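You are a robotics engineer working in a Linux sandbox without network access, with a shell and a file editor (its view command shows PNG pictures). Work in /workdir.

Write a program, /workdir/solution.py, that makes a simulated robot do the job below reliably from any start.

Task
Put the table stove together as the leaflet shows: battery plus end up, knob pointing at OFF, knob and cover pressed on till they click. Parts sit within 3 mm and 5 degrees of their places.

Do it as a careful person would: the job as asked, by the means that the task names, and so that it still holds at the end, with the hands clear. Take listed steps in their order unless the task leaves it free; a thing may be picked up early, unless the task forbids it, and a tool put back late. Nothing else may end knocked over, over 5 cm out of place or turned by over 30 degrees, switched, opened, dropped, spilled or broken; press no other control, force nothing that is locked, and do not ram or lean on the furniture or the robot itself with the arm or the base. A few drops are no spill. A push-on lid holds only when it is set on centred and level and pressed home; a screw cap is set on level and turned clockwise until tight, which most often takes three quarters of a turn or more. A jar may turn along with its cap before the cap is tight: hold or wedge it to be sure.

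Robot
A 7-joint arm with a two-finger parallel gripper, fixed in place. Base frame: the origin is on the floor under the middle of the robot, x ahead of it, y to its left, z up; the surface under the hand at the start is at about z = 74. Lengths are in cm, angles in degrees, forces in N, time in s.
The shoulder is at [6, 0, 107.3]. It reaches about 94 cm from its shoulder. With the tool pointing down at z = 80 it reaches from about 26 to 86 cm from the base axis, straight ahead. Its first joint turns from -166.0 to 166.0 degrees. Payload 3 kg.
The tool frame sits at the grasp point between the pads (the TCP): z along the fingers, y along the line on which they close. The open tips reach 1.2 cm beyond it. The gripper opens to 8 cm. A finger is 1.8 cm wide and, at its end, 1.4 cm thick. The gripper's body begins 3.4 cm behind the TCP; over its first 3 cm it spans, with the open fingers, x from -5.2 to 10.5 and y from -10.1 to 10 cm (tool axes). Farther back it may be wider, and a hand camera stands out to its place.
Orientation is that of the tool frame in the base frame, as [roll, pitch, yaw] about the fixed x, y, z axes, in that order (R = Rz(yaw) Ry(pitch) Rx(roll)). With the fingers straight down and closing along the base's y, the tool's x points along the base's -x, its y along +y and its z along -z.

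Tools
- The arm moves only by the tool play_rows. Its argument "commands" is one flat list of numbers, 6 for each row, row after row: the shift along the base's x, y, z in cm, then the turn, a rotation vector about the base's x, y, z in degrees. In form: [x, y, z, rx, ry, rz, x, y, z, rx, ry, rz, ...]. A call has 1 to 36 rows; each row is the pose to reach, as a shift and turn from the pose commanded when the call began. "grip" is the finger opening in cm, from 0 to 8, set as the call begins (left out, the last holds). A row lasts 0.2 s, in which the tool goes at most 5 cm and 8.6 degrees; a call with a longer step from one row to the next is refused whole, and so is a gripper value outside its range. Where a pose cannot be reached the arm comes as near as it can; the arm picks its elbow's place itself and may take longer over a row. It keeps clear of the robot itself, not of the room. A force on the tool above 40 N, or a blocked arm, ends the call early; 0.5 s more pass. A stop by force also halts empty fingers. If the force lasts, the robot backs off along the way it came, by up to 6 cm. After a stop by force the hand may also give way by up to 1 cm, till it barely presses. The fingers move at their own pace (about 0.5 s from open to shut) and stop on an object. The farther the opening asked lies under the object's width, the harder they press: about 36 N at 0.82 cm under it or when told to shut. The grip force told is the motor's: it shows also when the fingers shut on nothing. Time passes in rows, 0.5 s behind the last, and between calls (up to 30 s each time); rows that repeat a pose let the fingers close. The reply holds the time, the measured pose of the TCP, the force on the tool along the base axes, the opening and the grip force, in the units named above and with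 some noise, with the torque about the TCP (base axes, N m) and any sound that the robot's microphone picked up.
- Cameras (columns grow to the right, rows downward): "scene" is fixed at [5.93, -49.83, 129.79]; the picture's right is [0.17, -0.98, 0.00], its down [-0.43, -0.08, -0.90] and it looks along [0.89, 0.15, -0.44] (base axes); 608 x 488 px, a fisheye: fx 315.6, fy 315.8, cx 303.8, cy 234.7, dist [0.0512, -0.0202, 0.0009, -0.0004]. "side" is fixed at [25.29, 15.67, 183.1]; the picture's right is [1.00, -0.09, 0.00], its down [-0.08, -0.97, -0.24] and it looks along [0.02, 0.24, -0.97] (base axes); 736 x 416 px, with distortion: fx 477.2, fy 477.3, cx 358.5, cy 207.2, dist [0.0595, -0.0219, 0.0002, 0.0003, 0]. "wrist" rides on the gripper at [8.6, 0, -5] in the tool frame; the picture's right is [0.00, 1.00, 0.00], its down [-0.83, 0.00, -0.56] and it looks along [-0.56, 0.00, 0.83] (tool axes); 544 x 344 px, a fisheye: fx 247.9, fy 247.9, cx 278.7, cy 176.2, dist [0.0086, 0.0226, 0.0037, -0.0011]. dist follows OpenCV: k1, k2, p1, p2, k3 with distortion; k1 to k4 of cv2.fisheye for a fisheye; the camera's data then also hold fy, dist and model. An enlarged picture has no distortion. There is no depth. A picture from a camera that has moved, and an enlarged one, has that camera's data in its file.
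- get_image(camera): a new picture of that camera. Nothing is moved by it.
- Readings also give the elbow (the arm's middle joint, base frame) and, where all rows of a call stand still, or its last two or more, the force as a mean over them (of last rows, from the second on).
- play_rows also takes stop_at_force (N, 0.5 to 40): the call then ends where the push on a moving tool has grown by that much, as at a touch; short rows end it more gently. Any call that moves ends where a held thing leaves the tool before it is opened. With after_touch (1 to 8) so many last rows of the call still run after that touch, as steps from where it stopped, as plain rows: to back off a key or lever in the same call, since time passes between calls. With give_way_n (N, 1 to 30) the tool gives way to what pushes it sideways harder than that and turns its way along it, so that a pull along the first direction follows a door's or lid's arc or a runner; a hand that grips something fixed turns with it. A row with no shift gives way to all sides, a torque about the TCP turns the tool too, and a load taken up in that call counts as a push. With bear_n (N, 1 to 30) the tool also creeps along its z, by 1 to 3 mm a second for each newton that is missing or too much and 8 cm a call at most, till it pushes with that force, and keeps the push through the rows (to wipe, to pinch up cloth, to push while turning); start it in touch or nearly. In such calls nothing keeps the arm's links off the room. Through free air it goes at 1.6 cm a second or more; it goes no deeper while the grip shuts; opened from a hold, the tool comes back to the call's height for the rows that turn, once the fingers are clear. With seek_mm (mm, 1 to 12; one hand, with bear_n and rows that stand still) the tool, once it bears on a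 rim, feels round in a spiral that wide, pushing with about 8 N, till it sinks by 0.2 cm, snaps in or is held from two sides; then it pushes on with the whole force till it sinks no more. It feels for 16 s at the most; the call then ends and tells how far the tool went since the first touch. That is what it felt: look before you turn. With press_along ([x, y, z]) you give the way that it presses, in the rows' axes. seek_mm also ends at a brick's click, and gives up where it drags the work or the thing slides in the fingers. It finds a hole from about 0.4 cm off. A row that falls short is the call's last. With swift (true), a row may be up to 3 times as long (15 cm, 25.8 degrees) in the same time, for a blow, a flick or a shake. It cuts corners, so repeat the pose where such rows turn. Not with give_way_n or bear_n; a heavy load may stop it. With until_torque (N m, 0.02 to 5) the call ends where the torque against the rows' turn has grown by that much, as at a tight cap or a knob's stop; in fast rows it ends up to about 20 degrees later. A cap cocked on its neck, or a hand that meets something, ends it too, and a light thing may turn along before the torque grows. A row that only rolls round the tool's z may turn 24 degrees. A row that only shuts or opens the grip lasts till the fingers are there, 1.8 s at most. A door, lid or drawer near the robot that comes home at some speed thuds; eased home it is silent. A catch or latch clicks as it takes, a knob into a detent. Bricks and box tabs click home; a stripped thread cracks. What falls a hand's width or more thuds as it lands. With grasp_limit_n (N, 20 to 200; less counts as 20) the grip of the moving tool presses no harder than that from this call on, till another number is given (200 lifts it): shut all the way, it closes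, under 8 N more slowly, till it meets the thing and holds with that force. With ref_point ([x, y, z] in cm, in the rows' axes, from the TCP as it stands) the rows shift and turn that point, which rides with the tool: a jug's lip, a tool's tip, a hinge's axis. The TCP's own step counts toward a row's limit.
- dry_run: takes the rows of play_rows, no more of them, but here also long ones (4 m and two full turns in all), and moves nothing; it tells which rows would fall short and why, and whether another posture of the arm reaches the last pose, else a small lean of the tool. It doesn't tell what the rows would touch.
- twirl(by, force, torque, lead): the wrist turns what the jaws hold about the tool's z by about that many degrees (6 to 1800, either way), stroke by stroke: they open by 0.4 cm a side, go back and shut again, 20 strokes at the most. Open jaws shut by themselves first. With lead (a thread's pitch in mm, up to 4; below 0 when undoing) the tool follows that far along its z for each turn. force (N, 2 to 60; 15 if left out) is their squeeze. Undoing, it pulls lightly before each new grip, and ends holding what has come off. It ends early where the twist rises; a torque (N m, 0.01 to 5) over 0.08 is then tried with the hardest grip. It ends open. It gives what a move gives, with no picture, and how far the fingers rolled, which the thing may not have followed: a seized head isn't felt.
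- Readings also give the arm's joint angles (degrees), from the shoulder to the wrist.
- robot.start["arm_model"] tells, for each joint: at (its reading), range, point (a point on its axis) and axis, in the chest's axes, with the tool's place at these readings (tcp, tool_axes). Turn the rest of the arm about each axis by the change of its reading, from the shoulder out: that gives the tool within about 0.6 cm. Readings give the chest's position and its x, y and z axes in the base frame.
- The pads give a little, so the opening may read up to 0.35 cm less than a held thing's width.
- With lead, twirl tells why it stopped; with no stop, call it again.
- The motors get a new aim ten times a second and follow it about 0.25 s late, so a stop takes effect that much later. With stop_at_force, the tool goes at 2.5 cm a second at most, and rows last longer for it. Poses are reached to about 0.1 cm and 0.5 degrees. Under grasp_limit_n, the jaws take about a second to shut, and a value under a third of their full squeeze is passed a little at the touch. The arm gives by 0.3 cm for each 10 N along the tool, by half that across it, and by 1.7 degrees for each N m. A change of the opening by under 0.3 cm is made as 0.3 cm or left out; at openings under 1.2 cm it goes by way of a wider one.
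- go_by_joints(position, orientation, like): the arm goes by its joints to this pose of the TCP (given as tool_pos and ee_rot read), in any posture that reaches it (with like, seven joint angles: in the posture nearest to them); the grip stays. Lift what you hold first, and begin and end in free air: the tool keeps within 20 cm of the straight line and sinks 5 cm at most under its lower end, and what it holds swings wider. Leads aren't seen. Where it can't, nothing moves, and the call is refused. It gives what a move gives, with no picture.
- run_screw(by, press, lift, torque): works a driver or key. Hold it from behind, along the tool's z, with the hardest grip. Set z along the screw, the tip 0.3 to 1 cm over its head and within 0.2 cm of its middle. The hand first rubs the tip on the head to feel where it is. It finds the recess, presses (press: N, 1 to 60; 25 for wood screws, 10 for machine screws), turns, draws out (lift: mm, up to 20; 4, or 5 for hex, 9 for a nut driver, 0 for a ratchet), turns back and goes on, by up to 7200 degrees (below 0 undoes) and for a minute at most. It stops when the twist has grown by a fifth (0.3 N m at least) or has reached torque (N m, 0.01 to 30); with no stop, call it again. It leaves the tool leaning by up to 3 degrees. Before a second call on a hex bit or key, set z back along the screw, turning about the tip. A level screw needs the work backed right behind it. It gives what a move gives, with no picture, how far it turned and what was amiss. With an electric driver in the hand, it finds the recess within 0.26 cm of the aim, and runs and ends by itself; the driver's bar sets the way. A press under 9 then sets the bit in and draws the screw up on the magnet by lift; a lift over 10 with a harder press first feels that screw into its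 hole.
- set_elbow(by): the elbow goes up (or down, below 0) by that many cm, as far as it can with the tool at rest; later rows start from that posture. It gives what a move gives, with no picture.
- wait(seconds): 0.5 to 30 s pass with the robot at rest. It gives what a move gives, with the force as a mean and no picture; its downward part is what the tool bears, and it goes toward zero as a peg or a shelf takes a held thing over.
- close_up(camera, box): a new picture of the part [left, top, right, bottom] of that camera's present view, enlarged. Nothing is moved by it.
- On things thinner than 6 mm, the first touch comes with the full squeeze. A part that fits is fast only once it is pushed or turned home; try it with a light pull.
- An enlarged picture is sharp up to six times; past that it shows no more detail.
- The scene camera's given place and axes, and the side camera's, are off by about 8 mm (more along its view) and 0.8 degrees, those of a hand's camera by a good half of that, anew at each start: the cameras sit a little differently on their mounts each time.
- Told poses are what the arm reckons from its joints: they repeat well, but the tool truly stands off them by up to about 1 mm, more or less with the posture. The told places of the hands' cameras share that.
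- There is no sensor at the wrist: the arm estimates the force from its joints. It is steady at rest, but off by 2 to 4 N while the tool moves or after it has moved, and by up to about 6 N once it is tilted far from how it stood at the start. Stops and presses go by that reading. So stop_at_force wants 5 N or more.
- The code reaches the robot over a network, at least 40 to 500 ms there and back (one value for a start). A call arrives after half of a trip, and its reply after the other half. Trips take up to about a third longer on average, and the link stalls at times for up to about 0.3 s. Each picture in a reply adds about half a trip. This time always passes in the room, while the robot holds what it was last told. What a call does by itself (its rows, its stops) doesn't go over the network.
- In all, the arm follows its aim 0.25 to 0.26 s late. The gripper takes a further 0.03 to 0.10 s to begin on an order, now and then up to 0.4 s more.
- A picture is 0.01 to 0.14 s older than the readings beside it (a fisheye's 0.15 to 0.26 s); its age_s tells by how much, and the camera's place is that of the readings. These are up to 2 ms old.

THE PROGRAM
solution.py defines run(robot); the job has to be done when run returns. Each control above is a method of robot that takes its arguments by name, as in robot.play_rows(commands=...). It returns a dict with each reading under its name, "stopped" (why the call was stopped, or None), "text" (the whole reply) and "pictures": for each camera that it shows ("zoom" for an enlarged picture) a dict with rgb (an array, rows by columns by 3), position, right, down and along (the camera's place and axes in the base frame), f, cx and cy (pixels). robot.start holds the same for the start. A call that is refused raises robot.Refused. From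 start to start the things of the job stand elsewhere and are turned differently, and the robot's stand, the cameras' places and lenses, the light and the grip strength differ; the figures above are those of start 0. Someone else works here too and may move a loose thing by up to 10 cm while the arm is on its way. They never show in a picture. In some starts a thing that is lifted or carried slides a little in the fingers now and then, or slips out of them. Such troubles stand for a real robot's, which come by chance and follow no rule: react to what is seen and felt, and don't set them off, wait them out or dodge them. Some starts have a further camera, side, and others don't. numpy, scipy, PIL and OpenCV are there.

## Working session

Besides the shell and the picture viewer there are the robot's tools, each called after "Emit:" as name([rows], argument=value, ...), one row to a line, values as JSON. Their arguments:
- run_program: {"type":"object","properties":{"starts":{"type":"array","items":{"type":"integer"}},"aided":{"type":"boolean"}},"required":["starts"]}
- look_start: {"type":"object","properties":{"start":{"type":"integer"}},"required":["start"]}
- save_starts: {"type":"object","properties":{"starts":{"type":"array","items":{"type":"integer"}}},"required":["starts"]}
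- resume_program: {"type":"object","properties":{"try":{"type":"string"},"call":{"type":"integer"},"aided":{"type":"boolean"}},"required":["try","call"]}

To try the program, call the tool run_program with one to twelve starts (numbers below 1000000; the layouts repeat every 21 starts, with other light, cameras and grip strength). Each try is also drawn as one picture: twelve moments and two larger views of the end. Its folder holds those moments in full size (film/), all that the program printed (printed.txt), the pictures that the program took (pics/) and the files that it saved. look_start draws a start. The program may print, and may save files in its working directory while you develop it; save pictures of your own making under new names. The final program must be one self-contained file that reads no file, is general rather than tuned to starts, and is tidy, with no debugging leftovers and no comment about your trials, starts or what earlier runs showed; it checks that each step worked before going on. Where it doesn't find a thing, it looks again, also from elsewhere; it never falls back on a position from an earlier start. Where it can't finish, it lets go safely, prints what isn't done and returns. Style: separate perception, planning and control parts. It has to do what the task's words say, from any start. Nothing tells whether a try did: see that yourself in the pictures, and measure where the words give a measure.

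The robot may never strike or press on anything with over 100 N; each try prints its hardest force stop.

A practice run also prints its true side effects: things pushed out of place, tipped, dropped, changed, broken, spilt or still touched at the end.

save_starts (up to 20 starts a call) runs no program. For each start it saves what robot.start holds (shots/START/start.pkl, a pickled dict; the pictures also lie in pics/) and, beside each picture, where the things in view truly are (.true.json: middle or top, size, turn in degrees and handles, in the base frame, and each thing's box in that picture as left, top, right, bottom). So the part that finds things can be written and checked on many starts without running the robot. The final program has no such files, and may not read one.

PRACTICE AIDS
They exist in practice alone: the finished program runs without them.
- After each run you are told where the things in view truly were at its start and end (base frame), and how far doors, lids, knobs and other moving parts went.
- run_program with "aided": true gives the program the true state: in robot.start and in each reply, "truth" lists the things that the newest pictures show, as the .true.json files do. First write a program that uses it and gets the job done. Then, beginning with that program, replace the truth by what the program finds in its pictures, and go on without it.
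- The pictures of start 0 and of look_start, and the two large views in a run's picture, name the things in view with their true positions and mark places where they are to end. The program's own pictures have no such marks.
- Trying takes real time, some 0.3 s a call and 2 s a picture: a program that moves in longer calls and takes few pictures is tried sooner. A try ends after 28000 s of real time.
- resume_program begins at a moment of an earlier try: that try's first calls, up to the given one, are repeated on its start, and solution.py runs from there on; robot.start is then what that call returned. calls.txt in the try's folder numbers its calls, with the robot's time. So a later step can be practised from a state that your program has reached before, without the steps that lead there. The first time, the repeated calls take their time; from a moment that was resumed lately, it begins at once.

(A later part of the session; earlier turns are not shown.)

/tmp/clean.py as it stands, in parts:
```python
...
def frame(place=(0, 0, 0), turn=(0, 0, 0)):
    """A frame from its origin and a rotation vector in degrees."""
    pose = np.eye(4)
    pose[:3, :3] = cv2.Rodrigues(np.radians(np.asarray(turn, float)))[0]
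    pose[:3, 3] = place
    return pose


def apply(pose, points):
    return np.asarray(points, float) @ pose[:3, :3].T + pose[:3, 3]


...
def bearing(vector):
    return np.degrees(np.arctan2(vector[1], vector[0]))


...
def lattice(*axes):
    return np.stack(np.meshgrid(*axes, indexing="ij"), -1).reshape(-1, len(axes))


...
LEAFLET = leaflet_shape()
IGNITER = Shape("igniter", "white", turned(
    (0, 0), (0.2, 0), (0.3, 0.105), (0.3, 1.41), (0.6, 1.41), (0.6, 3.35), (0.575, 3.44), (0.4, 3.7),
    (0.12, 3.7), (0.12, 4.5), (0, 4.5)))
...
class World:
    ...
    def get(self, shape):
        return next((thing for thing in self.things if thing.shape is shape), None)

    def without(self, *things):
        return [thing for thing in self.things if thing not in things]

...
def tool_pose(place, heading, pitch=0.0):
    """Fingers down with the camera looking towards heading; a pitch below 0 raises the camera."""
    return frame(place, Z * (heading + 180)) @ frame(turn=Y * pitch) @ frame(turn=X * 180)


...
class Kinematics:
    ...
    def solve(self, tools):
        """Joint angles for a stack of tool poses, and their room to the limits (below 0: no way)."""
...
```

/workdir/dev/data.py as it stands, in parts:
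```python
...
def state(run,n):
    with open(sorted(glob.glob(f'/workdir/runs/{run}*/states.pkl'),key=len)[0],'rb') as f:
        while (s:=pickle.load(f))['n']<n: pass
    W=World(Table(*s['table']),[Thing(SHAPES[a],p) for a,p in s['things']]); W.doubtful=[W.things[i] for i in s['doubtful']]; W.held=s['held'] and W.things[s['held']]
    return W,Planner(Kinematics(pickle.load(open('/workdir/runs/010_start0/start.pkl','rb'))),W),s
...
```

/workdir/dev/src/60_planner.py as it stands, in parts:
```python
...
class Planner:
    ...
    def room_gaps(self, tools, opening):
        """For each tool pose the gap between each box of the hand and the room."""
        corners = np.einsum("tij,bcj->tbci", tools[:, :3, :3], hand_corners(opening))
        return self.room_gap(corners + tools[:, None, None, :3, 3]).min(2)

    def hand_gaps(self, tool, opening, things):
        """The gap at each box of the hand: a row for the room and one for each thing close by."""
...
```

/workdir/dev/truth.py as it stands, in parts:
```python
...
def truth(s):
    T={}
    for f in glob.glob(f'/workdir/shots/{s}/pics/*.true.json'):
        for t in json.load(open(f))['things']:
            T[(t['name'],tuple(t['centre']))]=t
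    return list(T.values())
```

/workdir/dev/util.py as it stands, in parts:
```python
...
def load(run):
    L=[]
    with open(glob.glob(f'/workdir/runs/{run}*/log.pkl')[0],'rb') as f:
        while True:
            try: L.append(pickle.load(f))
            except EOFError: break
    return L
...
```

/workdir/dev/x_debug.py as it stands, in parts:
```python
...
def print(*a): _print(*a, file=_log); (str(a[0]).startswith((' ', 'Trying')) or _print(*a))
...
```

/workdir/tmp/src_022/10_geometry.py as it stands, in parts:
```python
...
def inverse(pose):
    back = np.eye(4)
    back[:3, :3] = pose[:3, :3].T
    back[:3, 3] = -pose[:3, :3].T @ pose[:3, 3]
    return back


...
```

View /workdir/runs/049_start91/film.png

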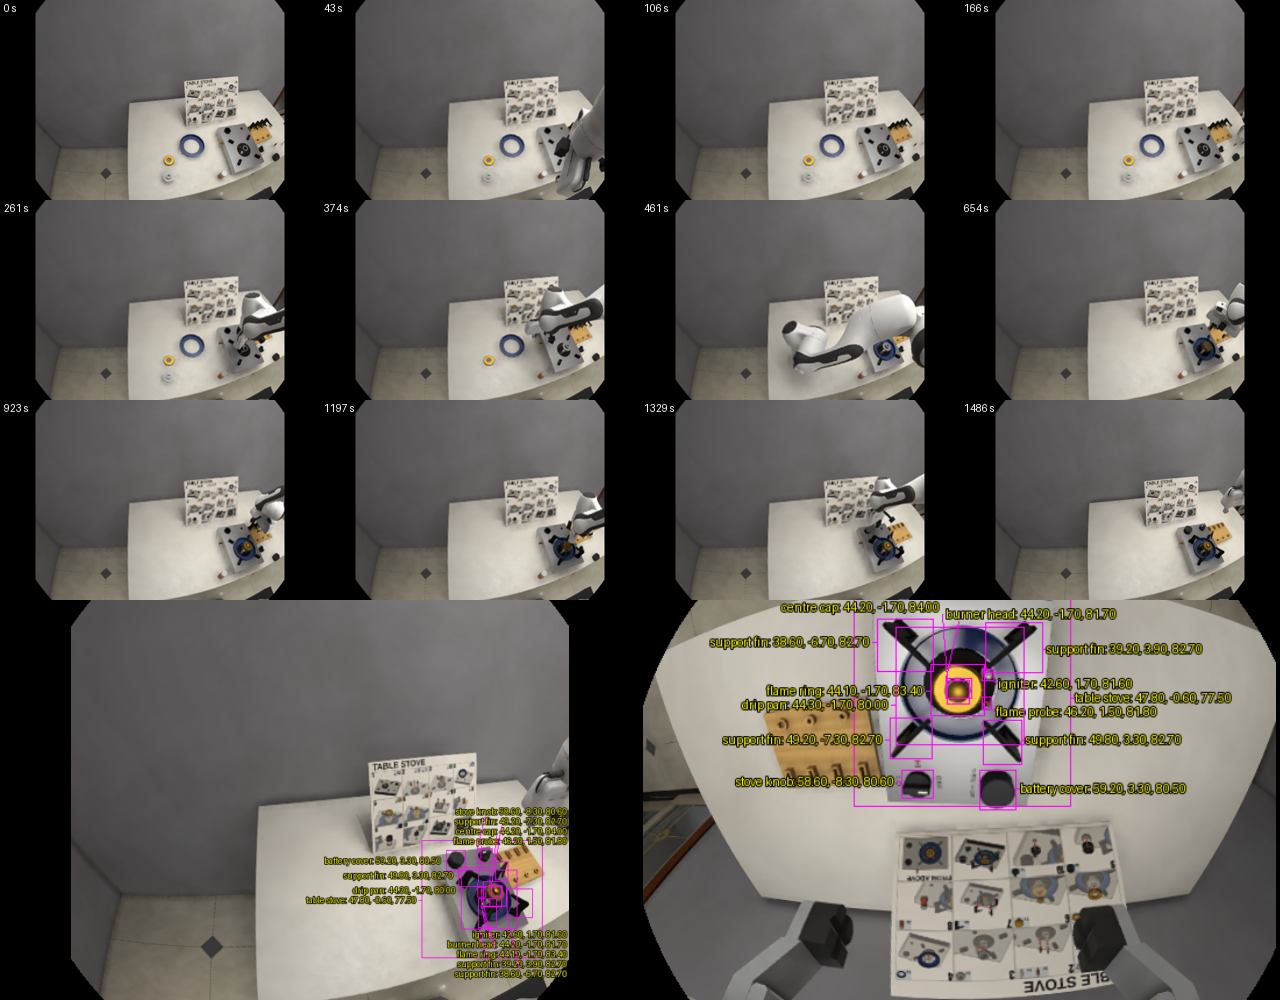

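```bash
cd /workdir && cat dev/src/20*.py dev/src/50*.py dev/src/45*.py
```

```text
# ======================================================================================
# The shapes of the things and of the hand
# ======================================================================================

TABLE = 74.0
PLATE = 5.0
BOARD = 1.0
SPARK_SOCKET, PROBE_SOCKET = (-1.763, 3.315, 0), (1.763, 3.315, 0)
WELL, STEM = (14.72, 5.81, 0), (14.72, -5.81, 0)
SLOTS = [frame(turn=Z * angle) @ frame(X * 9.62, Z * 180) for angle in (45, 135, 225, 315)]
HOLDERS = [frame((-4.815, y, BOARD)) for y in (-7.5, -2.5, 2.5, 7.5)]


def socket(outer, mouth, bore, floor, top, at=(0, 0, 0)):
    return Lathe([(bore, floor), (outer, floor), (outer, top), (mouth, top), (bore, top - mouth + bore)], at)


def slot(height, pose):
    return block((-1.66, 1.66), (-0.7, 0.7), (0, height), pose)


def turned(*outline):
    return [Lathe(outline)]


def leaflet_shape():
    sheet = frame((0, -9.7, 0.4), X * 59)
    columns, rows = np.linspace(-20.1, 20.1, 5), np.linspace(0.8, 27.1, 4)
    lines = [((x, rows[0], 0), (x, rows[-1], 0)) for x in (-21, *columns, 21)]
    lines += [((-20.1, y, 0), (20.1, y, 0)) for y in (0, *rows)]
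    easel = Prism([(-9.65, 0), (9.65, 0), (6.1, 26.5), (-9.65, 0.4)], (-21, 21), frame(turn=Z * 90))
    return Shape("leaflet", "white", [Wires(apply(sheet, lines))], [easel])


# The stove's frame lies on its plate under the burner, x towards the knob, y the way of OFF.
BURNER_BASE = Shape("burner base", "black", [
    Lathe([(0, 0), (4.6, 0), (4.6, 0.15), (4.4, 0.4), (0, 0.4)]),
    socket(1.7, 1.33, 1.14, 0.4, 2.0),
])
STOVE = Shape("stove", "grey", [
    block((-11.5, 18.5), (-11, 11), (-4.2, 0)),
    *BURNER_BASE.solids,
    socket(0.68, 0.475, 0.345, 0.4, 1.8, SPARK_SOCKET),
    socket(0.68, 0.475, 0.345, 0.4, 1.8, PROBE_SOCKET),
    Lathe([(1.72, 0), (2.1, 0), (2.1, 1.28), (2.026, 1.405), (1.856, 1.405), (1.72, 1.21)], WELL),
    Lathe([(0, 0), (0.9, 0), (0.9, 0.19), (0.3, 0.19), (0.3, 1.14), (0.2, 1.295), (0, 1.295)], STEM),
    *(slot(1.58, pose) for pose in SLOTS),
], [block((7.1, 8.5), (11, 13.6), (-3, -1))])
STAND = Shape("parts stand", "wood", [
    block((-7.5, 7.5), (-10, 10), (0, BOARD)),
    socket(0.876, 0.5, 0.36, BOARD, 2.26, (5.23, -6, 0)),
    socket(0.876, 0.5, 0.36, BOARD, 2.26, (5.23, 0, 0)),
    socket(1.1, 0.74, 0.6, BOARD, 1.85, (5.23, 6, 0)),
    *(slot(1.4, pose) for pose in HOLDERS),
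])
LEAFLET = leaflet_shape()

IGNITER = Shape("igniter", "white", turned(
    (0, 0), (0.2, 0), (0.3, 0.105), (0.3, 1.41), (0.6, 1.41), (0.6, 3.35), (0.575, 3.44), (0.4, 3.7),
    (0.12, 3.7), (0.12, 4.5), (0, 4.5)))
PROBE = Shape("flame probe", "copper", turned(
    (0, 0), (0.2, 0), (0.3, 0.105), (0.3, 1.41), (0.6, 1.41), (0.6, 3.35), (0.575, 3.44), (0.4, 3.7),
    (0.3, 3.7), (0.3, 4.38), (0.1, 4.8), (0, 4.8)))
HEAD = Shape("burner head", "grey", turned(
    (0, 0), (0.94, 0), (1.075, 0.125), (1.075, 1.6), (1.8, 1.6), (2.7, 2.095), (2.7, 3.4), (1.4, 3.4),
    (1.4, 4.45), (1.25, 4.6), (0.72, 4.6), (0.596, 4.477), (0.596, 3.4), (0, 3.4)))
PAN = Shape("drip pan", "blue", turned(
    (4.73, 0), (7.0, 0), (7.445, 0.6), (7.445, 2), (7.14, 2), (7.14, 0.6), (7.04, 0.3), (4.69, 0.3)))
RING = Shape("flame ring", "brass", turned((1.46, 0.15), (1.6, 0), (2.9, 0), (2.9, 1.0), (2.6, 1.3), (1.46, 1.3)))
CAP = Shape("centre cap", "brass", turned(
    (0, 0), (0.45, 0), (0.525, 0.08), (0.525, 1.19), (1.2, 1.19), (1.2, 2.07), (0.6, 2.3), (0, 2.35)))
FIN = Shape("support fin", "black", [Cutout(
    [(1.2, 5.6), (5.4, 6.5), (5.4, 7.2), (1.2, 7.4), (-0.6, 7.4), (-1.2, 6.8), (-1.2, 0), (1.2, 0)], 0.5, 0.05)])
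BATTERY = Shape("battery", "red", turned(
    (0, 0), (1.55, 0), (1.65, 0.1), (1.65, 5.9), (1.55, 6.0), (0.45, 6.0), (0.45, 6.15), (0, 6.15)))
COVER = Shape("battery cover", "black", turned(
    (2.15, 0.15), (2.29, 0), (2.5, 0), (2.5, 2.7), (2.3, 2.9), (0, 2.9), (0, 2.55), (2.15, 2.55)))
KNOB = Shape("knob", "black", [
    Lathe([(0, 0), (2, 0), (2, 1.2), (0, 1.2)]),
    Cutout(rectangle((-2, 2), (0.8, 2.8)), 1.08, 0.2),
    block((0.4, 1.71), (-0.16, 0.16), (2.8, 2.84)),
], [block((-1.9, 1.9), (-0.44, 0.44), (1.2, 2.7))])

# The ways in which each part may be tipped when it rests on something flat.
TIPS = {shape: np.outer(leans, X) for shape, leans in {
    IGNITER: (0, 90), PROBE: (0, 90), HEAD: (0, 50.5, 90, 140, 180), PAN: (0,), RING: (0, 90, 180),
    CAP: (0, 59, 90, 159, 180), BATTERY: (0, 90, 180), COVER: (0, 90, 180), KNOB: (0, 131, -131, 180),
}.items()}
TIPS[FIN] = np.vstack([np.outer((90, -90), X), np.outer((0, 57, -90, 180), Y)])

# Where the weight of each part acts.
WEIGHTS = {
    IGNITER: Z * 2.3, PROBE: Z * 2.4, HEAD: Z * 2.55, PAN: Z * 0.6, RING: Z * 0.63,
    CAP: Z * 1.5, FIN: X * 0.7 + Z * 4.3, BATTERY: Z * 3.0, COVER: Z * 1.75, KNOB: Z * 1.35,
}


def is_round(shape):
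    return all(isinstance(solid, Lathe) for solid in shape.solids)


def resting(shape, tip):
    """The pose of a tipped shape that lies on the plane z = 0 with its middle over the origin."""
    pose = frame(turn=tip) @ frame(-shape.middle)
    return raised(pose, -apply(pose, shape.skin(0.2))[:, 2].min())


@lru_cache(maxsize=64)
def hand_boxes(opening):
    """Boxes round the hand as (x, y, z) ranges in the tool's frame, the two fingertips first."""
    half = opening / 2
    fingers = [((-0.9, 0.9), (half, half + 1.45), (-0.7, 1.2)), ((-1.1, 1.1), (half + 0.3, half + 2.65), (-3.4, -0.7))]
    return np.array([(x, sorted(np.multiply(y, side)), z) for x, y, z in fingers for side in (1, -1)] + [
        ((-2.1, 2.1), (-10.2, 10.2), (-5.0, -3.4)),
        ((-3.2, 3.2), (-11.5, 11.5), (-15, -5.0)),
        ((-5.3, 0), (-1.7, 1.7), (-9, -4.9)),
        ((7.2, 10.8), (-2.2, 2.2), (-9, -4.6)),
        ((0, 8), (-2.2, 2.2), (-11, -7)),
        ((-5, 5), (-5, 5), (-22, -10.5)),
    ])


@lru_cache(maxsize=64)
def hand_corners(opening):
    return np.array([lattice(*box) for box in hand_boxes(opening)])


@lru_cache(maxsize=64)
def hand_skin(opening):
    return np.vstack([block(*box).skin(1.5) for box in hand_boxes(opening)])


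@lru_cache(maxsize=64)
def hand_shape(opening):
    """What the hand hides; the outline of a held part still shows between the pads."""
    return Shape("hand", "grey", [block(*box) for box in hand_boxes(opening + 0.15)[:5]])


def pad_shape(opening):
    """The sharp edges of the finger pads."""
    near, far, upper, lower = 0.88, -0.88, -0.56, 0.985
    lines = np.array([
        ((near, 0, upper), (near, 0.95, upper)), ((near, 0.05, lower), (near, 0.97, lower)),
        ((near, 0.97, upper), (near, 1.0, lower)), ((far, 0.1, upper), (far, 0.85, upper)),
        ((near, 0.87, upper), (far, 0.87, upper))]) + Y * opening / 2
    return Shape("pads", "black", [Wires(lines), Wires(lines * (1, -1, 1))])


# ======================================================================================
# Planning, part 1: what the arm can reach
# ======================================================================================


def tool_pose(place, heading, pitch=0.0):
    """Fingers down with the camera looking towards heading; a pitch below 0 raises the camera."""
    return frame(place, Z * (heading + 180)) @ frame(turn=Y * pitch) @ frame(turn=X * 180)


def heading_of(tools):
    return np.degrees(np.arctan2(-tools[..., 0, 1], tools[..., 1, 1]))


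class Kinematics:
    """The arm's joints, with the elbow kept up."""

    def __init__(self, start):
        model, chest = start["arm_model"], np.array(start["chest position"])
        self.zero = np.array(model["at"])
        self.limits = np.array(model["range"]).T
        self.points = np.array(model["point"]) + chest
        self.axes = unit(np.array(model["axis"]))
        self.tool = frame(np.array(model["tcp"]) + chest)
        self.tool[:3, :3] = Rotation.from_matrix(np.array(model["tool_axes"]).T).as_matrix()
        self.shoulder = self.points[0]

    def azimuth(self, places):
        return bearing((np.asarray(places) - self.shoulder).T)

    def radius(self, places):
        return norm((np.asarray(places) - self.shoulder)[..., :2], axis=-1)

    def place(self, azimuth, radius, height):
        return self.shoulder * (1, 1, 0) + heading_vector(azimuth) * radius + Z * height

    def roll(self, tools):
        """About what the last joint reads at these tool poses."""
        middle = self.limits[:, 6].mean()
        return middle + wrap(self.azimuth(tools[..., :3, 3]) - heading_of(tools) - middle)

    def forward(self, joints):
        """Tool poses, joint axes and joint places for rows of joint angles."""
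        chain = np.tile(np.eye(4), (len(joints), 1, 1))
        axes, points = [], []
        for axis, point, turns in zip(self.axes, self.points, (joints - self.zero).T):
            axes.append(chain[:, :3, :3] @ axis)
            points.append(chain[:, :3, :3] @ point + chain[:, :3, 3])
            link = np.tile(np.eye(4), (len(joints), 1, 1))
            link[:, :3, :3] = Rotation.from_rotvec(turns[:, None] * axis, degrees=True).as_matrix()
            link[:, :3, 3] = point - link[:, :3, :3] @ point
            chain = chain @ link
        return chain @ self.tool, np.stack(axes, 1), np.stack(points, 1)

    def solve(self, tools):
        """Joint angles for a stack of tool poses, and their room to the limits (below 0: no way)."""
        tools = np.asarray(tools)
        far = (self.radius(tools[:, :3, 3]) - 50) / 30
        joints = np.array([0, 15, 0, 125, 0, 40, 0]) + far[:, None] * (0, 35, 0, -55, 0, 15, 0)
        joints[:, 0], joints[:, 6] = self.azimuth(tools[:, :3, 3]), self.roll(tools)
        ease = np.array([1, 1, 0.15, 1, 1, 1, 1])
        for damping in np.geomspace(0.1, 1e-4, 16):
            reached, axes, points = self.forward(joints)
            twist = Rotation.from_matrix(tools[:, :3, :3] @ reached[:, :3, :3].transpose(0, 2, 1))
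            miss = np.hstack([(tools[:, :3, 3] - reached[:, :3, 3]) / 30, twist.as_rotvec()])
            effect = np.dstack([np.cross(axes, reached[:, None, :3, 3] - points) / 30, axes]) * ease[:, None]
            gram = effect.transpose(0, 2, 1) @ effect + damping * np.eye(6)
            step = (effect @ np.linalg.solve(gram, miss[..., None]))[..., 0] * ease
            joints = np.clip(joints + np.degrees(step).clip(-30, 30), *self.limits)
        room = np.minimum(joints - self.limits[0] - (0, 0, 0, 14, 0, 0, 0), self.limits[1] - joints).min(1)
        return joints, np.where(norm(miss, axis=1) < 0.004, room, -1.0)


# ======================================================================================
# Perception, part 3: the hand camera
# ======================================================================================


def told_mount(picture, tool):
    camera = frame(picture["position"])
    axes = np.array([picture[name] for name in ("right", "down", "along")]).T
    camera[:3, :3] = Rotation.from_matrix(axes).as_matrix()
    return inverse(tool) @ camera


def overlaid(views):
    """The mean of views of the same box: the hand stays sharp in it while the room fades."""
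    first = views[0]
    picture = dict(zip(("cx", "cy"), first.centre + 0.5), f=first.focal, rgb=np.mean([v.bytes for v in views], 0))
    return View(picture, first.tool, first.opening, inverse(first.tool) @ first.pose)


def mount_from_pads(view):
    """The camera's place on the hand, changed so that each finger pad shows where it is."""
    mount, points, pixels = inverse(view.tool) @ view.pose, [], []
    poses = np.array([shifted(view.tool, view.pose[:3, :2] @ shift) for shift in lattice(*[span(1.8, 0.05)] * 2)])
    for pad in pad_shape(view.opening).solids:
        sighting = Sighting(view, Thing(Shape("pad", "black", [pad]), view.tool), [])
        points.append(sighting.points.mean(0))
        pixels.append(view.pixels(apply(best_pose([sighting], poses, 0.1), points[-1])))

    def misses(numbers):
        shown = view.flatten(apply(inverse(mount @ frame(numbers[:3], numbers[3:])), points))
        return np.concatenate([(shown - pixels).ravel(), numbers])

    numbers = least_squares(misses, np.zeros(6)).x
    return mount @ frame(numbers[:3], numbers[3:])


def calibrate(pad_view, views, stove, reaches):
    """Fits the camera's place on the hand to the finger pads and to the stove seen from many sides."""
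    mount, pose = inverse(pad_view.tool) @ pad_view.pose, stove.pose
    sightings = sightings_of(views, stove, [])
    _, stops = np.unique([sighting.view.tool[:3, 3] for sighting in sightings], axis=0, return_inverse=True)
    pads = [Sighting(pad_view, Thing(pad_shape(pad_view.opening), pad_view.tool), [])] * 4

    def solution(numbers):
        return frame(numbers[:3], numbers[3:6]) @ mount, pose @ frame(numbers[6:9], Z * numbers[9])

    def poses_of(numbers):
        new_mount, new_pose = solution(numbers)
        play = [frame(error[:3], error[3:]) for error in numbers[10:].reshape(-1, 6)]
        poses = [sighting.view.pose @ inverse(sighting.view.tool @ play[stop] @ new_mount) @ new_pose
                 for sighting, stop in zip(sightings, stops)]
        return poses + [pad_view.pose @ inverse(new_mount)] * len(pads)

    spread = [0.03] * 3 + [0.8] * 3 + [0.5, 0.5, 0.1, 1] + [0.04] * 6 * (stops.max() + 1)
    mount, stove.pose = solution(adjust(sightings + pads, poses_of, spread, reaches))
    for view in [pad_view, *views]:
        view.set_mount(mount)
    return mount


class Camera:
    """Takes enlarged pictures with the hand camera."""

    def __init__(self, robot, arm):
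        picture = robot.start["pictures"]["wrist"]
        self.robot, self.arm = robot, arm
        self.focal, self.centre = picture["f"], np.array([picture["cx"], picture["cy"]])
        self.size = np.array(np.shape(picture["rgb"])[1::-1])
        self.mount = told_mount(picture, arm.tool)
        self.whole = self.box(0, -4, 37)

    def box(self, across, down, half):
        """The part of the fisheye's picture round a direction; all three are angles."""
        half = min(np.radians(half) * self.focal, self.size.min() / 2)
        middle = np.clip(self.centre + np.radians([across, down]) * self.focal, half, self.size - half)
        return np.round([*(middle - half), *(middle + half)]).tolist()

    def box_round(self, points, margin):
        inner = apply(inverse(self.arm.tool @ self.mount), np.atleast_2d(points))
        angles = unit(inner[:, :2]) * np.degrees(np.arccos(unit(inner)[:, 2:]))
        room = np.degrees(np.arctan(margin / norm(inner, axis=1).mean()))
        low, high = np.clip([angles.min(0) - room, angles.max(0) + room], -40, 40)
        return self.box(*(low + high) / 2, np.clip((high - low).max() / 2, 6, 37))

    def take(self, *boxes):
        """Views of the boxes; they are taken again if the arm has crept meanwhile."""
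        for _ in range(4):
            tool = self.arm.tool
            pictures = [self.robot.close_up(camera="wrist", box=box)["pictures"]["zoom"] for box in boxes]
            self.arm.wait()
            if is_near(tool, self.arm.tool, 0.03, 0.08):
                break
        return [View(picture, self.arm.tool, self.arm.opening, self.mount) for picture in pictures]
```

Emit:
look_start(start=16)

```text
t: 0.0
tool_pos: [50.87, 3.62, 101.68]
ee_rot: [-180.0, 0.0, 180.0]
force: [0.0, 0.0, 0.0]
wrist_torque: [0.0, 0.0, 0.0]
gripper_width: 8.0
grip_force: 0.1
joint angles: [3.6, -12.7, 1.0, 141.4, 0.3, 51.3, 4.4]
elbow: [7.08, 0.2, 139.9]
chest position: [0.01, -0.01, 107.3]
chest axes: [[1.0, 0.0, 0.0], [0.0, 1.0, 0.0], [0.0, 0.0, 1.0]]
pictures: runs/050_start16/pics/000_scene.png, runs/050_start16/pics/000_wrist.png, runs/050_start16/pics/000_side.png
```

View /workdir/runs/050_start16/pics/000_scene.png

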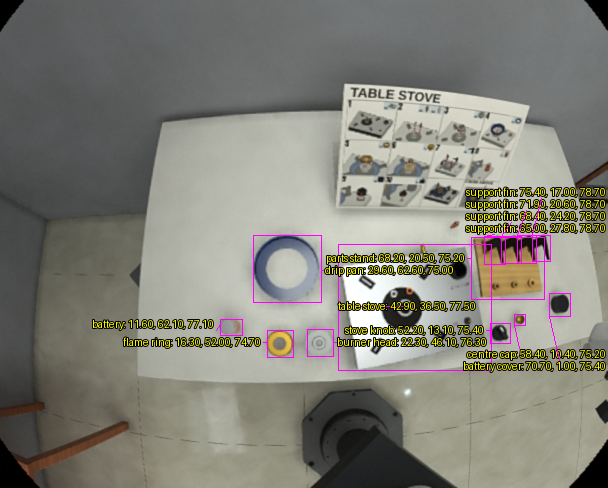

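View /workdir/runs/050_start16/pics/000_side.png

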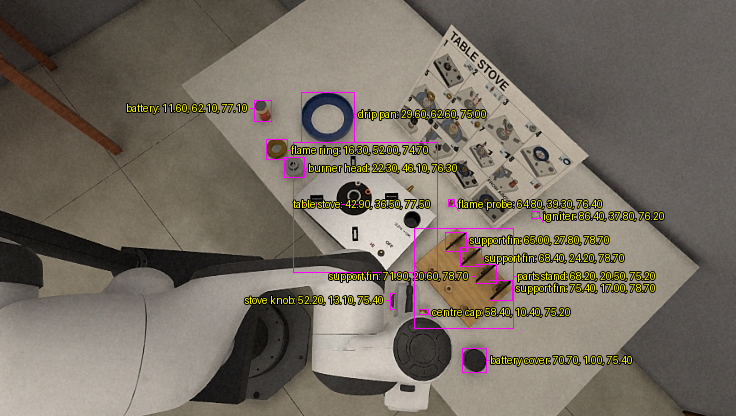

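```bash
cd /workdir && ls -d runs/*_start16 runs/*_start37 runs/*_start58 runs/*_start79 2>/dev/null; for d in runs/*_start16 runs/*_start37 runs/*_start58; do ls $d | tr '\n' ' '; echo $d; done; cat dev/t_noway.py; python - <<'E'
import json,glob
for f in glob.glob('/workdir/shots/16/pics/*scene*.true.json'):
    d=json.load(open(f))
    for t in (d if isinstance(d,list) else d.get('things',d)): print(str(t)[:230])
E
```

```text
runs/012_start37
runs/032_start16
runs/040_start58
runs/043_start58
runs/044_start58
runs/050_start16
pics runs/032_start16
pics runs/050_start16
calls.txt film film.png log.pkl my pics printed.txt solution.py start.pkl truth.pkl runs/012_start37
calls.txt film film.png looks.pkl ov pics printed.txt solution.py states.pkl trace.txt runs/040_start58
calls.txt film film.png pics printed.txt solution.py trace.txt runs/043_start58
calls.txt film film.png pics printed.txt solution.py states.pkl trace.txt runs/044_start58
from data import *
np.set_printoptions(precision=1,suppress=True,linewidth=200)
W,P,s=state('046_start73',603)
aim=s['aim']; print(aim, s['opening'], heading_of(aim), P.kinematics.roll(aim))
print(P.kinematics.limits)
print(P.kinematics.solve([aim]), P.reach_costs(np.array([aim])))
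hub=P.hub(aim,TABLE+25)
T=P.crossing(aim,hub,TABLE,np.zeros(3))
j,r=P.kinematics.solve(T); print(j,r,P.reach_costs(T))
print(P.route(aim,aim,0)[:,:3,3])
print(P.route(aim,hub,0)[:,:3,3])
{'name': 'table stove', 'centre': [42.9, 36.5, 77.5], 'size': [30.0, 24.6, 7.0], 'yaw': -39.0, 'tilt': 0, 'foot_top_z': [74.0, 81.0], 'box': [338, 244, 491, 370]}
{'name': 'igniter', 'centre': [86.4, 37.8, 76.2], 'size': [1.2, 1.2, 4.5], 'yaw': -18.0, 'tilt': 0, 'foot_top_z': [74.0, 78.5]}
{'name': 'flame probe', 'centre': [64.8, 39.3, 76.4], 'size': [1.2, 1.2, 4.8], 'yaw': 17.0, 'tilt': 0, 'foot_top_z': [74.0, 78.8]}
{'name': 'burner head', 'centre': [22.3, 46.1, 76.3], 'size': [5.4, 5.4, 4.6], 'yaw': -45.0, 'tilt': 0, 'foot_top_z': [74.0, 78.6], 'box': [307, 329, 333, 356]}
{'name': 'flame ring', 'centre': [16.3, 52.0, 74.7], 'size': [5.8, 5.8, 1.3], 'yaw': 85.0, 'tilt': 0, 'foot_top_z': [74.0, 75.3], 'box': [267, 330, 293, 357]}
{'name': 'centre cap', 'centre': [58.4, 10.4, 75.2], 'size': [2.4, 2.4, 2.4], 'yaw': -132.0, 'tilt': 0, 'foot_top_z': [74.0, 76.3], 'box': [514, 314, 525, 325]}
{'name': 'drip pan', 'centre': [29.6, 62.6, 75.0], 'size': [14.9, 14.9, 2.0], 'yaw': -47.0, 'tilt': 0, 'foot_top_z': [74.0, 76.0], 'box': [253, 235, 321, 302]}
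{'name': 'support fin', 'centre': [65.0, 27.8, 78.7], 'size': [6.6, 0.5, 7.4], 'yaw': 44.0, 'tilt': 0, 'foot_top_z': [75.0, 82.4], 'box': [484, 236, 505, 264]}
{'name': 'support fin', 'centre': [68.4, 24.2, 78.7], 'size': [6.6, 0.5, 7.4], 'yaw': 44.0, 'tilt': 0, 'foot_top_z': [75.0, 82.4], 'box': [501, 236, 521, 263]}
{'name': 'support fin', 'centre': [71.9, 20.6, 78.7], 'size': [6.6, 0.5, 7.4], 'yaw': 44.0, 'tilt': 0, 'foot_top_z': [75.0, 82.4], 'box': [517, 235, 536, 263]}
{'name': 'support fin', 'centre': [75.4, 17.0, 78.7], 'size': [6.6, 0.5, 7.4], 'yaw': 44.0, 'tilt': 0, 'foot_top_z': [75.0, 82.4], 'box': [532, 235, 550, 261]}
{'name': 'battery', 'centre': [11.6, 62.1, 77.1], 'size': [3.3, 3.3, 6.2], 'yaw': -165.0, 'tilt': 0, 'foot_top_z': [74.0, 80.1], 'box': [220, 319, 242, 335]}
{'name': 'battery cover', 'centre': [70.7, 1.0, 75.4], 'size': [5.0, 5.0, 2.9], 'yaw': -71.0, 'tilt': 0, 'foot_top_z': [74.0, 76.9], 'box': [549, 293, 570, 316]}
{'name': 'stove knob', 'centre': [52.2, 13.1, 75.4], 'size': [4.0, 4.0, 2.8], 'yaw': -14.0, 'tilt': 0, 'foot_top_z': [74.0, 76.8], 'box': [490, 323, 510, 343]}
{'name': 'parts stand', 'centre': [68.2, 20.5, 75.2], 'size': [20.0, 15.0, 2.4], 'yaw': -46.0, 'tilt': 0, 'foot_top_z': [74.0, 76.4], 'box': [471, 237, 544, 299]}
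```

```bash
cd /workdir && for r in 040 043 044; do echo == $r; cat runs/${r}_start58/printed.txt | cut -c1-200 | tail -12; tail -n 14 runs/${r}_start58/trace.txt | cut -c1-220; done; cat dev/x_exp.py | head -50; python - <<'E'
import pickle
for t in pickle.load(open('/workdir/runs/012_start37/truth.pkl','rb')):
    if t['name'] in('leaflet','igniter'): print(t)
s=pickle.load(open('/workdir/runs/012_start37/start.pkl','rb')); print(s['arm_model'])
E
```

```text
== 040
Not finished: the igniter could not be fitted. Not fitted: igniter, flame probe, burner head, drip pan, flame ring, centre cap, support fin, support fin, support fin, support fin, battery, battery cov
VERDICT ['igniter 46.79 0', 'flame probe 22.64 0', 'burner head 19.77 0', 'drip pan 27.22 0', 'flame ring 28.51 0', 'centre cap 34.40 0', 'support fin 21.45 38', 'support fin 31.89 38', 'support fin 3
real 905s cpu 299s
 > 298 t=741 n=12  [84.52 22.88 88.05] F [0.7 0.6 0.5] w 8.0 0.1 
  F 302 igniter 6s 0.55 [86.4 37.8 76.2] 0; 0.50 [86.4 37.9 76.3] 1; 0.49 [86.4 37.9 76.3] 0; 0.37 [86.3 37.8 76.3] 7; {'name': 'igniter', 'centre': [86.4, 37.8, 76.2], 'size': [1.2, 1.2, 4.5], 'yaw': -18.0, 'tilt': 0, '
 > 303 t=756 n=16  [78.85 34.58 90.51] F [ 1.3 -0.8  2.3] w 8.0 0.1 
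 > 306 t=761 n=12  [81.32 27.5  87.98] F [ 0.  -0.9  0.3] w 8.0 0.0 
  F 308 igniter 3s 0.57 [86.4 37.8 76.2] 0; 0.49 [86.4 37.8 76.3] 0; 0.49 [86.4 37.8 76.3] 0; 0.49 [86.4 37.8 76.3] 0; {'name': 'igniter', 'centre': [86.4, 37.8, 76.2], 'size': [1.2, 1.2, 4.5], 'yaw': -18.0, 'tilt': 0, '
  T grasp 3.6s
Trying again: there is no room for the fingers at the igniter.
 > 309 t=772 n=7  [81.31 27.52 91.97] F [-0.2 -0.1  0.8] w 8.0 0.0 
Not finished: the igniter could not be fitted. Not fitted: igniter, flame probe, burner head, drip pan, flame ring, centre cap, support fin, support fin, support fin, support fin, battery, battery cover, knob.
 > 310 t=774 n=5  [81.31 27.54 98.12] F [ 1.  -2.   1.3] w 8.0 0.1 
 > 311 t=779 n=22  [ 34.37  28.16 112.19] F [-0.8 -0.6  2.4] w 8.0 0.2 
 > 312 t=780 n=2  [ 34.4   28.16 112.18] F [-0.7 -0.5  2.5] w 8.0 0.2 
VERDICT ['igniter 46.79 0', 'flame probe 22.64 0', 'burner head 19.77 0', 'drip pan 27.22 0', 'flame ring 28.51 0', 'centre cap 34.40 0', 'support fin 21.45 38', 'support fin 31.89 38', 'support fin 34.57 38', 'support f
real 905s cpu 299s
== 043
  File "solution.py", line 2549, in run
    t = _time.time(); _run(_R[0]); _verdict(); print(f'real {_time.time() - t:.0f}s cpu {_time.process_time():.0f}s')
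                      ~~~~^^^^^^^
  File "solution.py", line 2433, in run
    job.assemble()
    ~~~~~~~~~~~~^^
  File "solution.py", line 2524, in assemble
    while (s := _pickle.load(f))['n'] != _RESUME[1]: pass
                ~~~~~~~~~~~~^^^
EOFError: Ran out of input
== 044
  File "solution.py", line 2549, in run
    t = _time.time(); _run(_R[0]); _verdict(); print(f'real {_time.time() - t:.0f}s cpu {_time.process_time():.0f}s')
                                   ~~~~~~~~^^
  File "solution.py", line 2537, in _verdict
    st = j.world.get(STOVE); j.scout.mind_posture(); j.scout.stand_at(j.planner.kinematics.azimuth(st.middle), 40); j.scout.camera.take(j.scout.camera.whole)
                                                     ~~~~~~~~~~~~~~~~^^^^^^^^^^^^^^^^^^^^^^^^^^^^^^^^^^^^^^^^^^^^^
  File "solution.py", line 1917, in stand_at
    self.arm.go(self.planner.crossing(self.arm.aim, goal, TABLE + 31, bow))
    ~~~~~~~~~~~^^^^^^^^^^^^^^^^^^^^^^^^^^^^^^^^^^^^^^^^^^^^^^^^^^^^^^^^^^^^
  File "solution.py", line 1813, in go
    raise Setback(f"the arm did not get through ({stopped or 'it fell short'})")
<run_path>.Setback: the arm did not get through (it fell short)
gaps [5.3  9.21 2.7  2.97 6.55 6.79 0.87 5.45]
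 > 35 t=51 n=22  [41.75 35.52 88.48] F [-1.5 -0.8 -0.4] w 8.0 0.2 
 > 36 t=55 n=17  [74.55 35.13 88.48] F [-0.7 -1.2  0.4] w 8.0 0.1 
 > 37 t=58 n=4 {'grip': 0} [74.55 35.13 88.49] F [-0.7 -1.2  0.6] w 0.0 20.5 
 > 38 t=63 n=21 {'stop_at_force': 8} [74.53 35.18 80.46] F [-0.6 -1.6  0.7] w 0.0 20.6 
 > 39 t=66 n=22 {'stop_at_force': 9} [77.06 37.68 80.49] F [ 0.5 -1.3  1.1] w 0.0 20.3 {'out of reach, approached as far as the arm can': 'row 14 (row 14: the arm is stretched; short by 0.5 cm and 0.0 degrees)'}
 > 40 t=68 n=6 {'stop_at_force': 9} [77.13 37.7  80.51] F [ 0.3 -1.2  1.3] w 0.0 20.2 {'out of reach, approached as far as the arm can': 'row 2 (row 2: the arm is stretched; short by 0.5 cm and 0.0 degrees)'}
None [ 0.3 -1.2  1.3] [17.92 -6.91  6.51]
[{'name': 'leaflet', 'centre': [70.6, 56.3, 87.3], 'size': [42.0, 19.3, 26.5], 'yaw': -44.0, 'tilt': 0, 'foot_top_z': [74.0, 100.5]}]
 > 45 t=77 n=21  [71.64 32.56 90.55] F [-0.7 -1.2  0.3] w 0.0 21.2 
[{'name': 'leaflet', 'centre': [70.6, 56.3, 87.3], 'size': [42.0, 19.3, 26.5], 'yaw': -44.0, 'tilt': 0, 'foot_top_z': [74.0, 100.5]}]
Not finished: test. Not fitted: igniter, flame probe, burner head, drip pan, flame ring, centre cap, support fin, support fin, support fin, support fin, battery, battery cover, knob.
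 > 48 t=80 n=5  [71.67 32.56 98.05] F [-1.7 -0.2 -1. ] w 0.0 20.5 
 > 49 t=86 n=22  [ 31.52  25.5  112.02] F [ 0.2 -0.3 -0.4] w 0.0 20.4 

def run(robot):
    np.set_printoptions(precision=1, suppress=True, linewidth=200)
    def show(tag, r): print(tag, r['t'], np.array(r['tool_pos']), np.array(r['ee_rot']), np.round(r['joint angles']), r['elbow'], r['stopped'], r['gripper_width'])
    r = robot.play_rows(commands=sum([[0, 0, 4 * k, 0, 0, 0] for k in (1, 2, 3, 4, 5, 5, 5)], [])); show('up', r)
    az = np.degrees(np.arctan2(r['tool_pos'][1], r['tool_pos'][0] - 6))
    for radius, h, roll in ((46, 104, 79), (52, 104, 79), (52, 104, 0), (55, 115, 0)):
        T = tool_pose(heading_vector(az) * radius + (6, 0, h), az - roll)
        try:
            r = robot.go_by_joints(position=T[:3, 3].tolist(), orientation=Rotation.from_matrix(T[:3, :3]).as_euler('xyz', degrees=True).tolist(), like=[az, 0, 0, 130, 0, 50, roll]); show(f'joints {radius} {roll}', r); break
        except robot.Refused as e: print(e)
{'name': 'igniter', 'centre': [86.4, 37.8, 76.2], 'size': [1.2, 1.2, 4.5], 'yaw': -18.0, 'tilt': 0, 'foot_top_z': [74.0, 78.5]}
{'name': 'leaflet', 'centre': [69.4, 55.3, 87.3], 'size': [42.0, 19.3, 26.5], 'yaw': -47.0, 'tilt': 0, 'foot_top_z': [74.0, 100.5]}
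{'at': [-0.96, -21.66, -0.64, 139.77, -0.27, 61.86, -1.44], 'range': [[-164.0, 164.0], [-99.0, 99.0], [-164.0, 164.0], [6.0, 174.0], [-164.0, 164.0], [-33.0, 179.0], [-209.0, 119.0]], 'point': [[6.0, 0.0, 0.0], [6.0, 0.0, 0.0], [-5.66, 0.2, 29.37], [2.0, -0.02, 32.41], [39.75, -1.0, 21.6], [39.75, -1.0, 21.6], [48.55, -1.22, 10.91]], 'axis': [[0.0, 0.0, 1.0], [0.0168, 0.9999, 0.0], [-0.3691, 0.0062, 0.9294], [0.0271, 0.9996, 0.0041], [0.8818, -0.022, -0.4711], [0.0249, 0.9997, -0.0001], [0.0006, -0.0001, -1.0]], 'slides': [False, False, False, False, False, False, False], 'tcp': [48.56, -1.23, 0.91], 'tool_axes': [[-1.0, -0.0002, -0.0006], [-0.0002, 1.0, -0.0001], [0.0006, -0.0001, -1.0]]}
```

```bash
cd /workdir/dev && cat > t_16.py <<'E'
from data import *
np.set_printoptions(precision=2,suppress=True,linewidth=200)
W,P,s=state('040_start58',60)
ig=W.get(IGNITER); lf=W.get(LEAFLET); ig.pose=frame((86.4,37.8,74))
print('leaflet',lf.pose[:3,3],bearing(lf.pose[:3,0]),'table',W.table.pose[:3,3],bearing(W.table.pose[:3,0]),W.table.half, apply(inverse(W.table.pose),lf.pose[:3,3]), apply(inverse(W.table.pose),ig.pose[:3,3]))
for name,pose in (('58',frame((70.6,56.3,74),Z*-44)),('37',frame((69.4,55.3,74),Z*-47))):
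    lf.pose=pose; res=[]
    for h,w in ((3.0,1.2),(4.2,.24)):
        C=lattice(range(-180,180,10),range(-80,81,10),range(-50,51,10))
        T=np.array([tool_pose((86.4,37.8,74+h),a,b)@frame(turn=X*c)@frame(-Z*.8) for a,b,c in C])
        ok=(P.room_gaps(T,2.)>0.1).all(1); C,T=C[ok],T[ok]
        j,room=P.kinematics.solve(T); ok=room>0; C,T,j=C[ok],T[ok],j[ok]
        print(name,h,'reachable',len(T))
        for c,t,jj in zip(C,T,j):
            g=P.hand_gaps(t,2.,W.without(ig)).min(0)
            if g.min()>-.6: res.append((g.min(),h,c,jj,g))
    for r in sorted(res,key=lambda r:-r[0])[:12]: print(round(r[0],2),r[1],r[2],r[3].round(),r[4].argmin())
E
time python t_16.py
```

```text
leaflet [69.79 55.45 74.  ] -46.46600289944401 table [56.04 48.97 74.  ] 44.79450721929767 [35. 65.] [14.32 -5.1   0.  ] [ 13.67 -29.32   0.  ]
58 3.0 reachable 128
58 4.2 reachable 296
-0.47 4.2 [120  20  40] [  24.   81.    2.   41.   45.   25. -125.] 4
-0.48 4.2 [130  10  40] [  24.   82.    2.   39.   38.   28. -132.] 6
-0.59 4.2 [-80 -60 -30] [19. 87.  4. 32. 79. 40. 59.] 3
37 3.0 reachable 128
37 4.2 reachable 296
real	0m3.989s
user	0m4.010s
sys	0m0.124s
```

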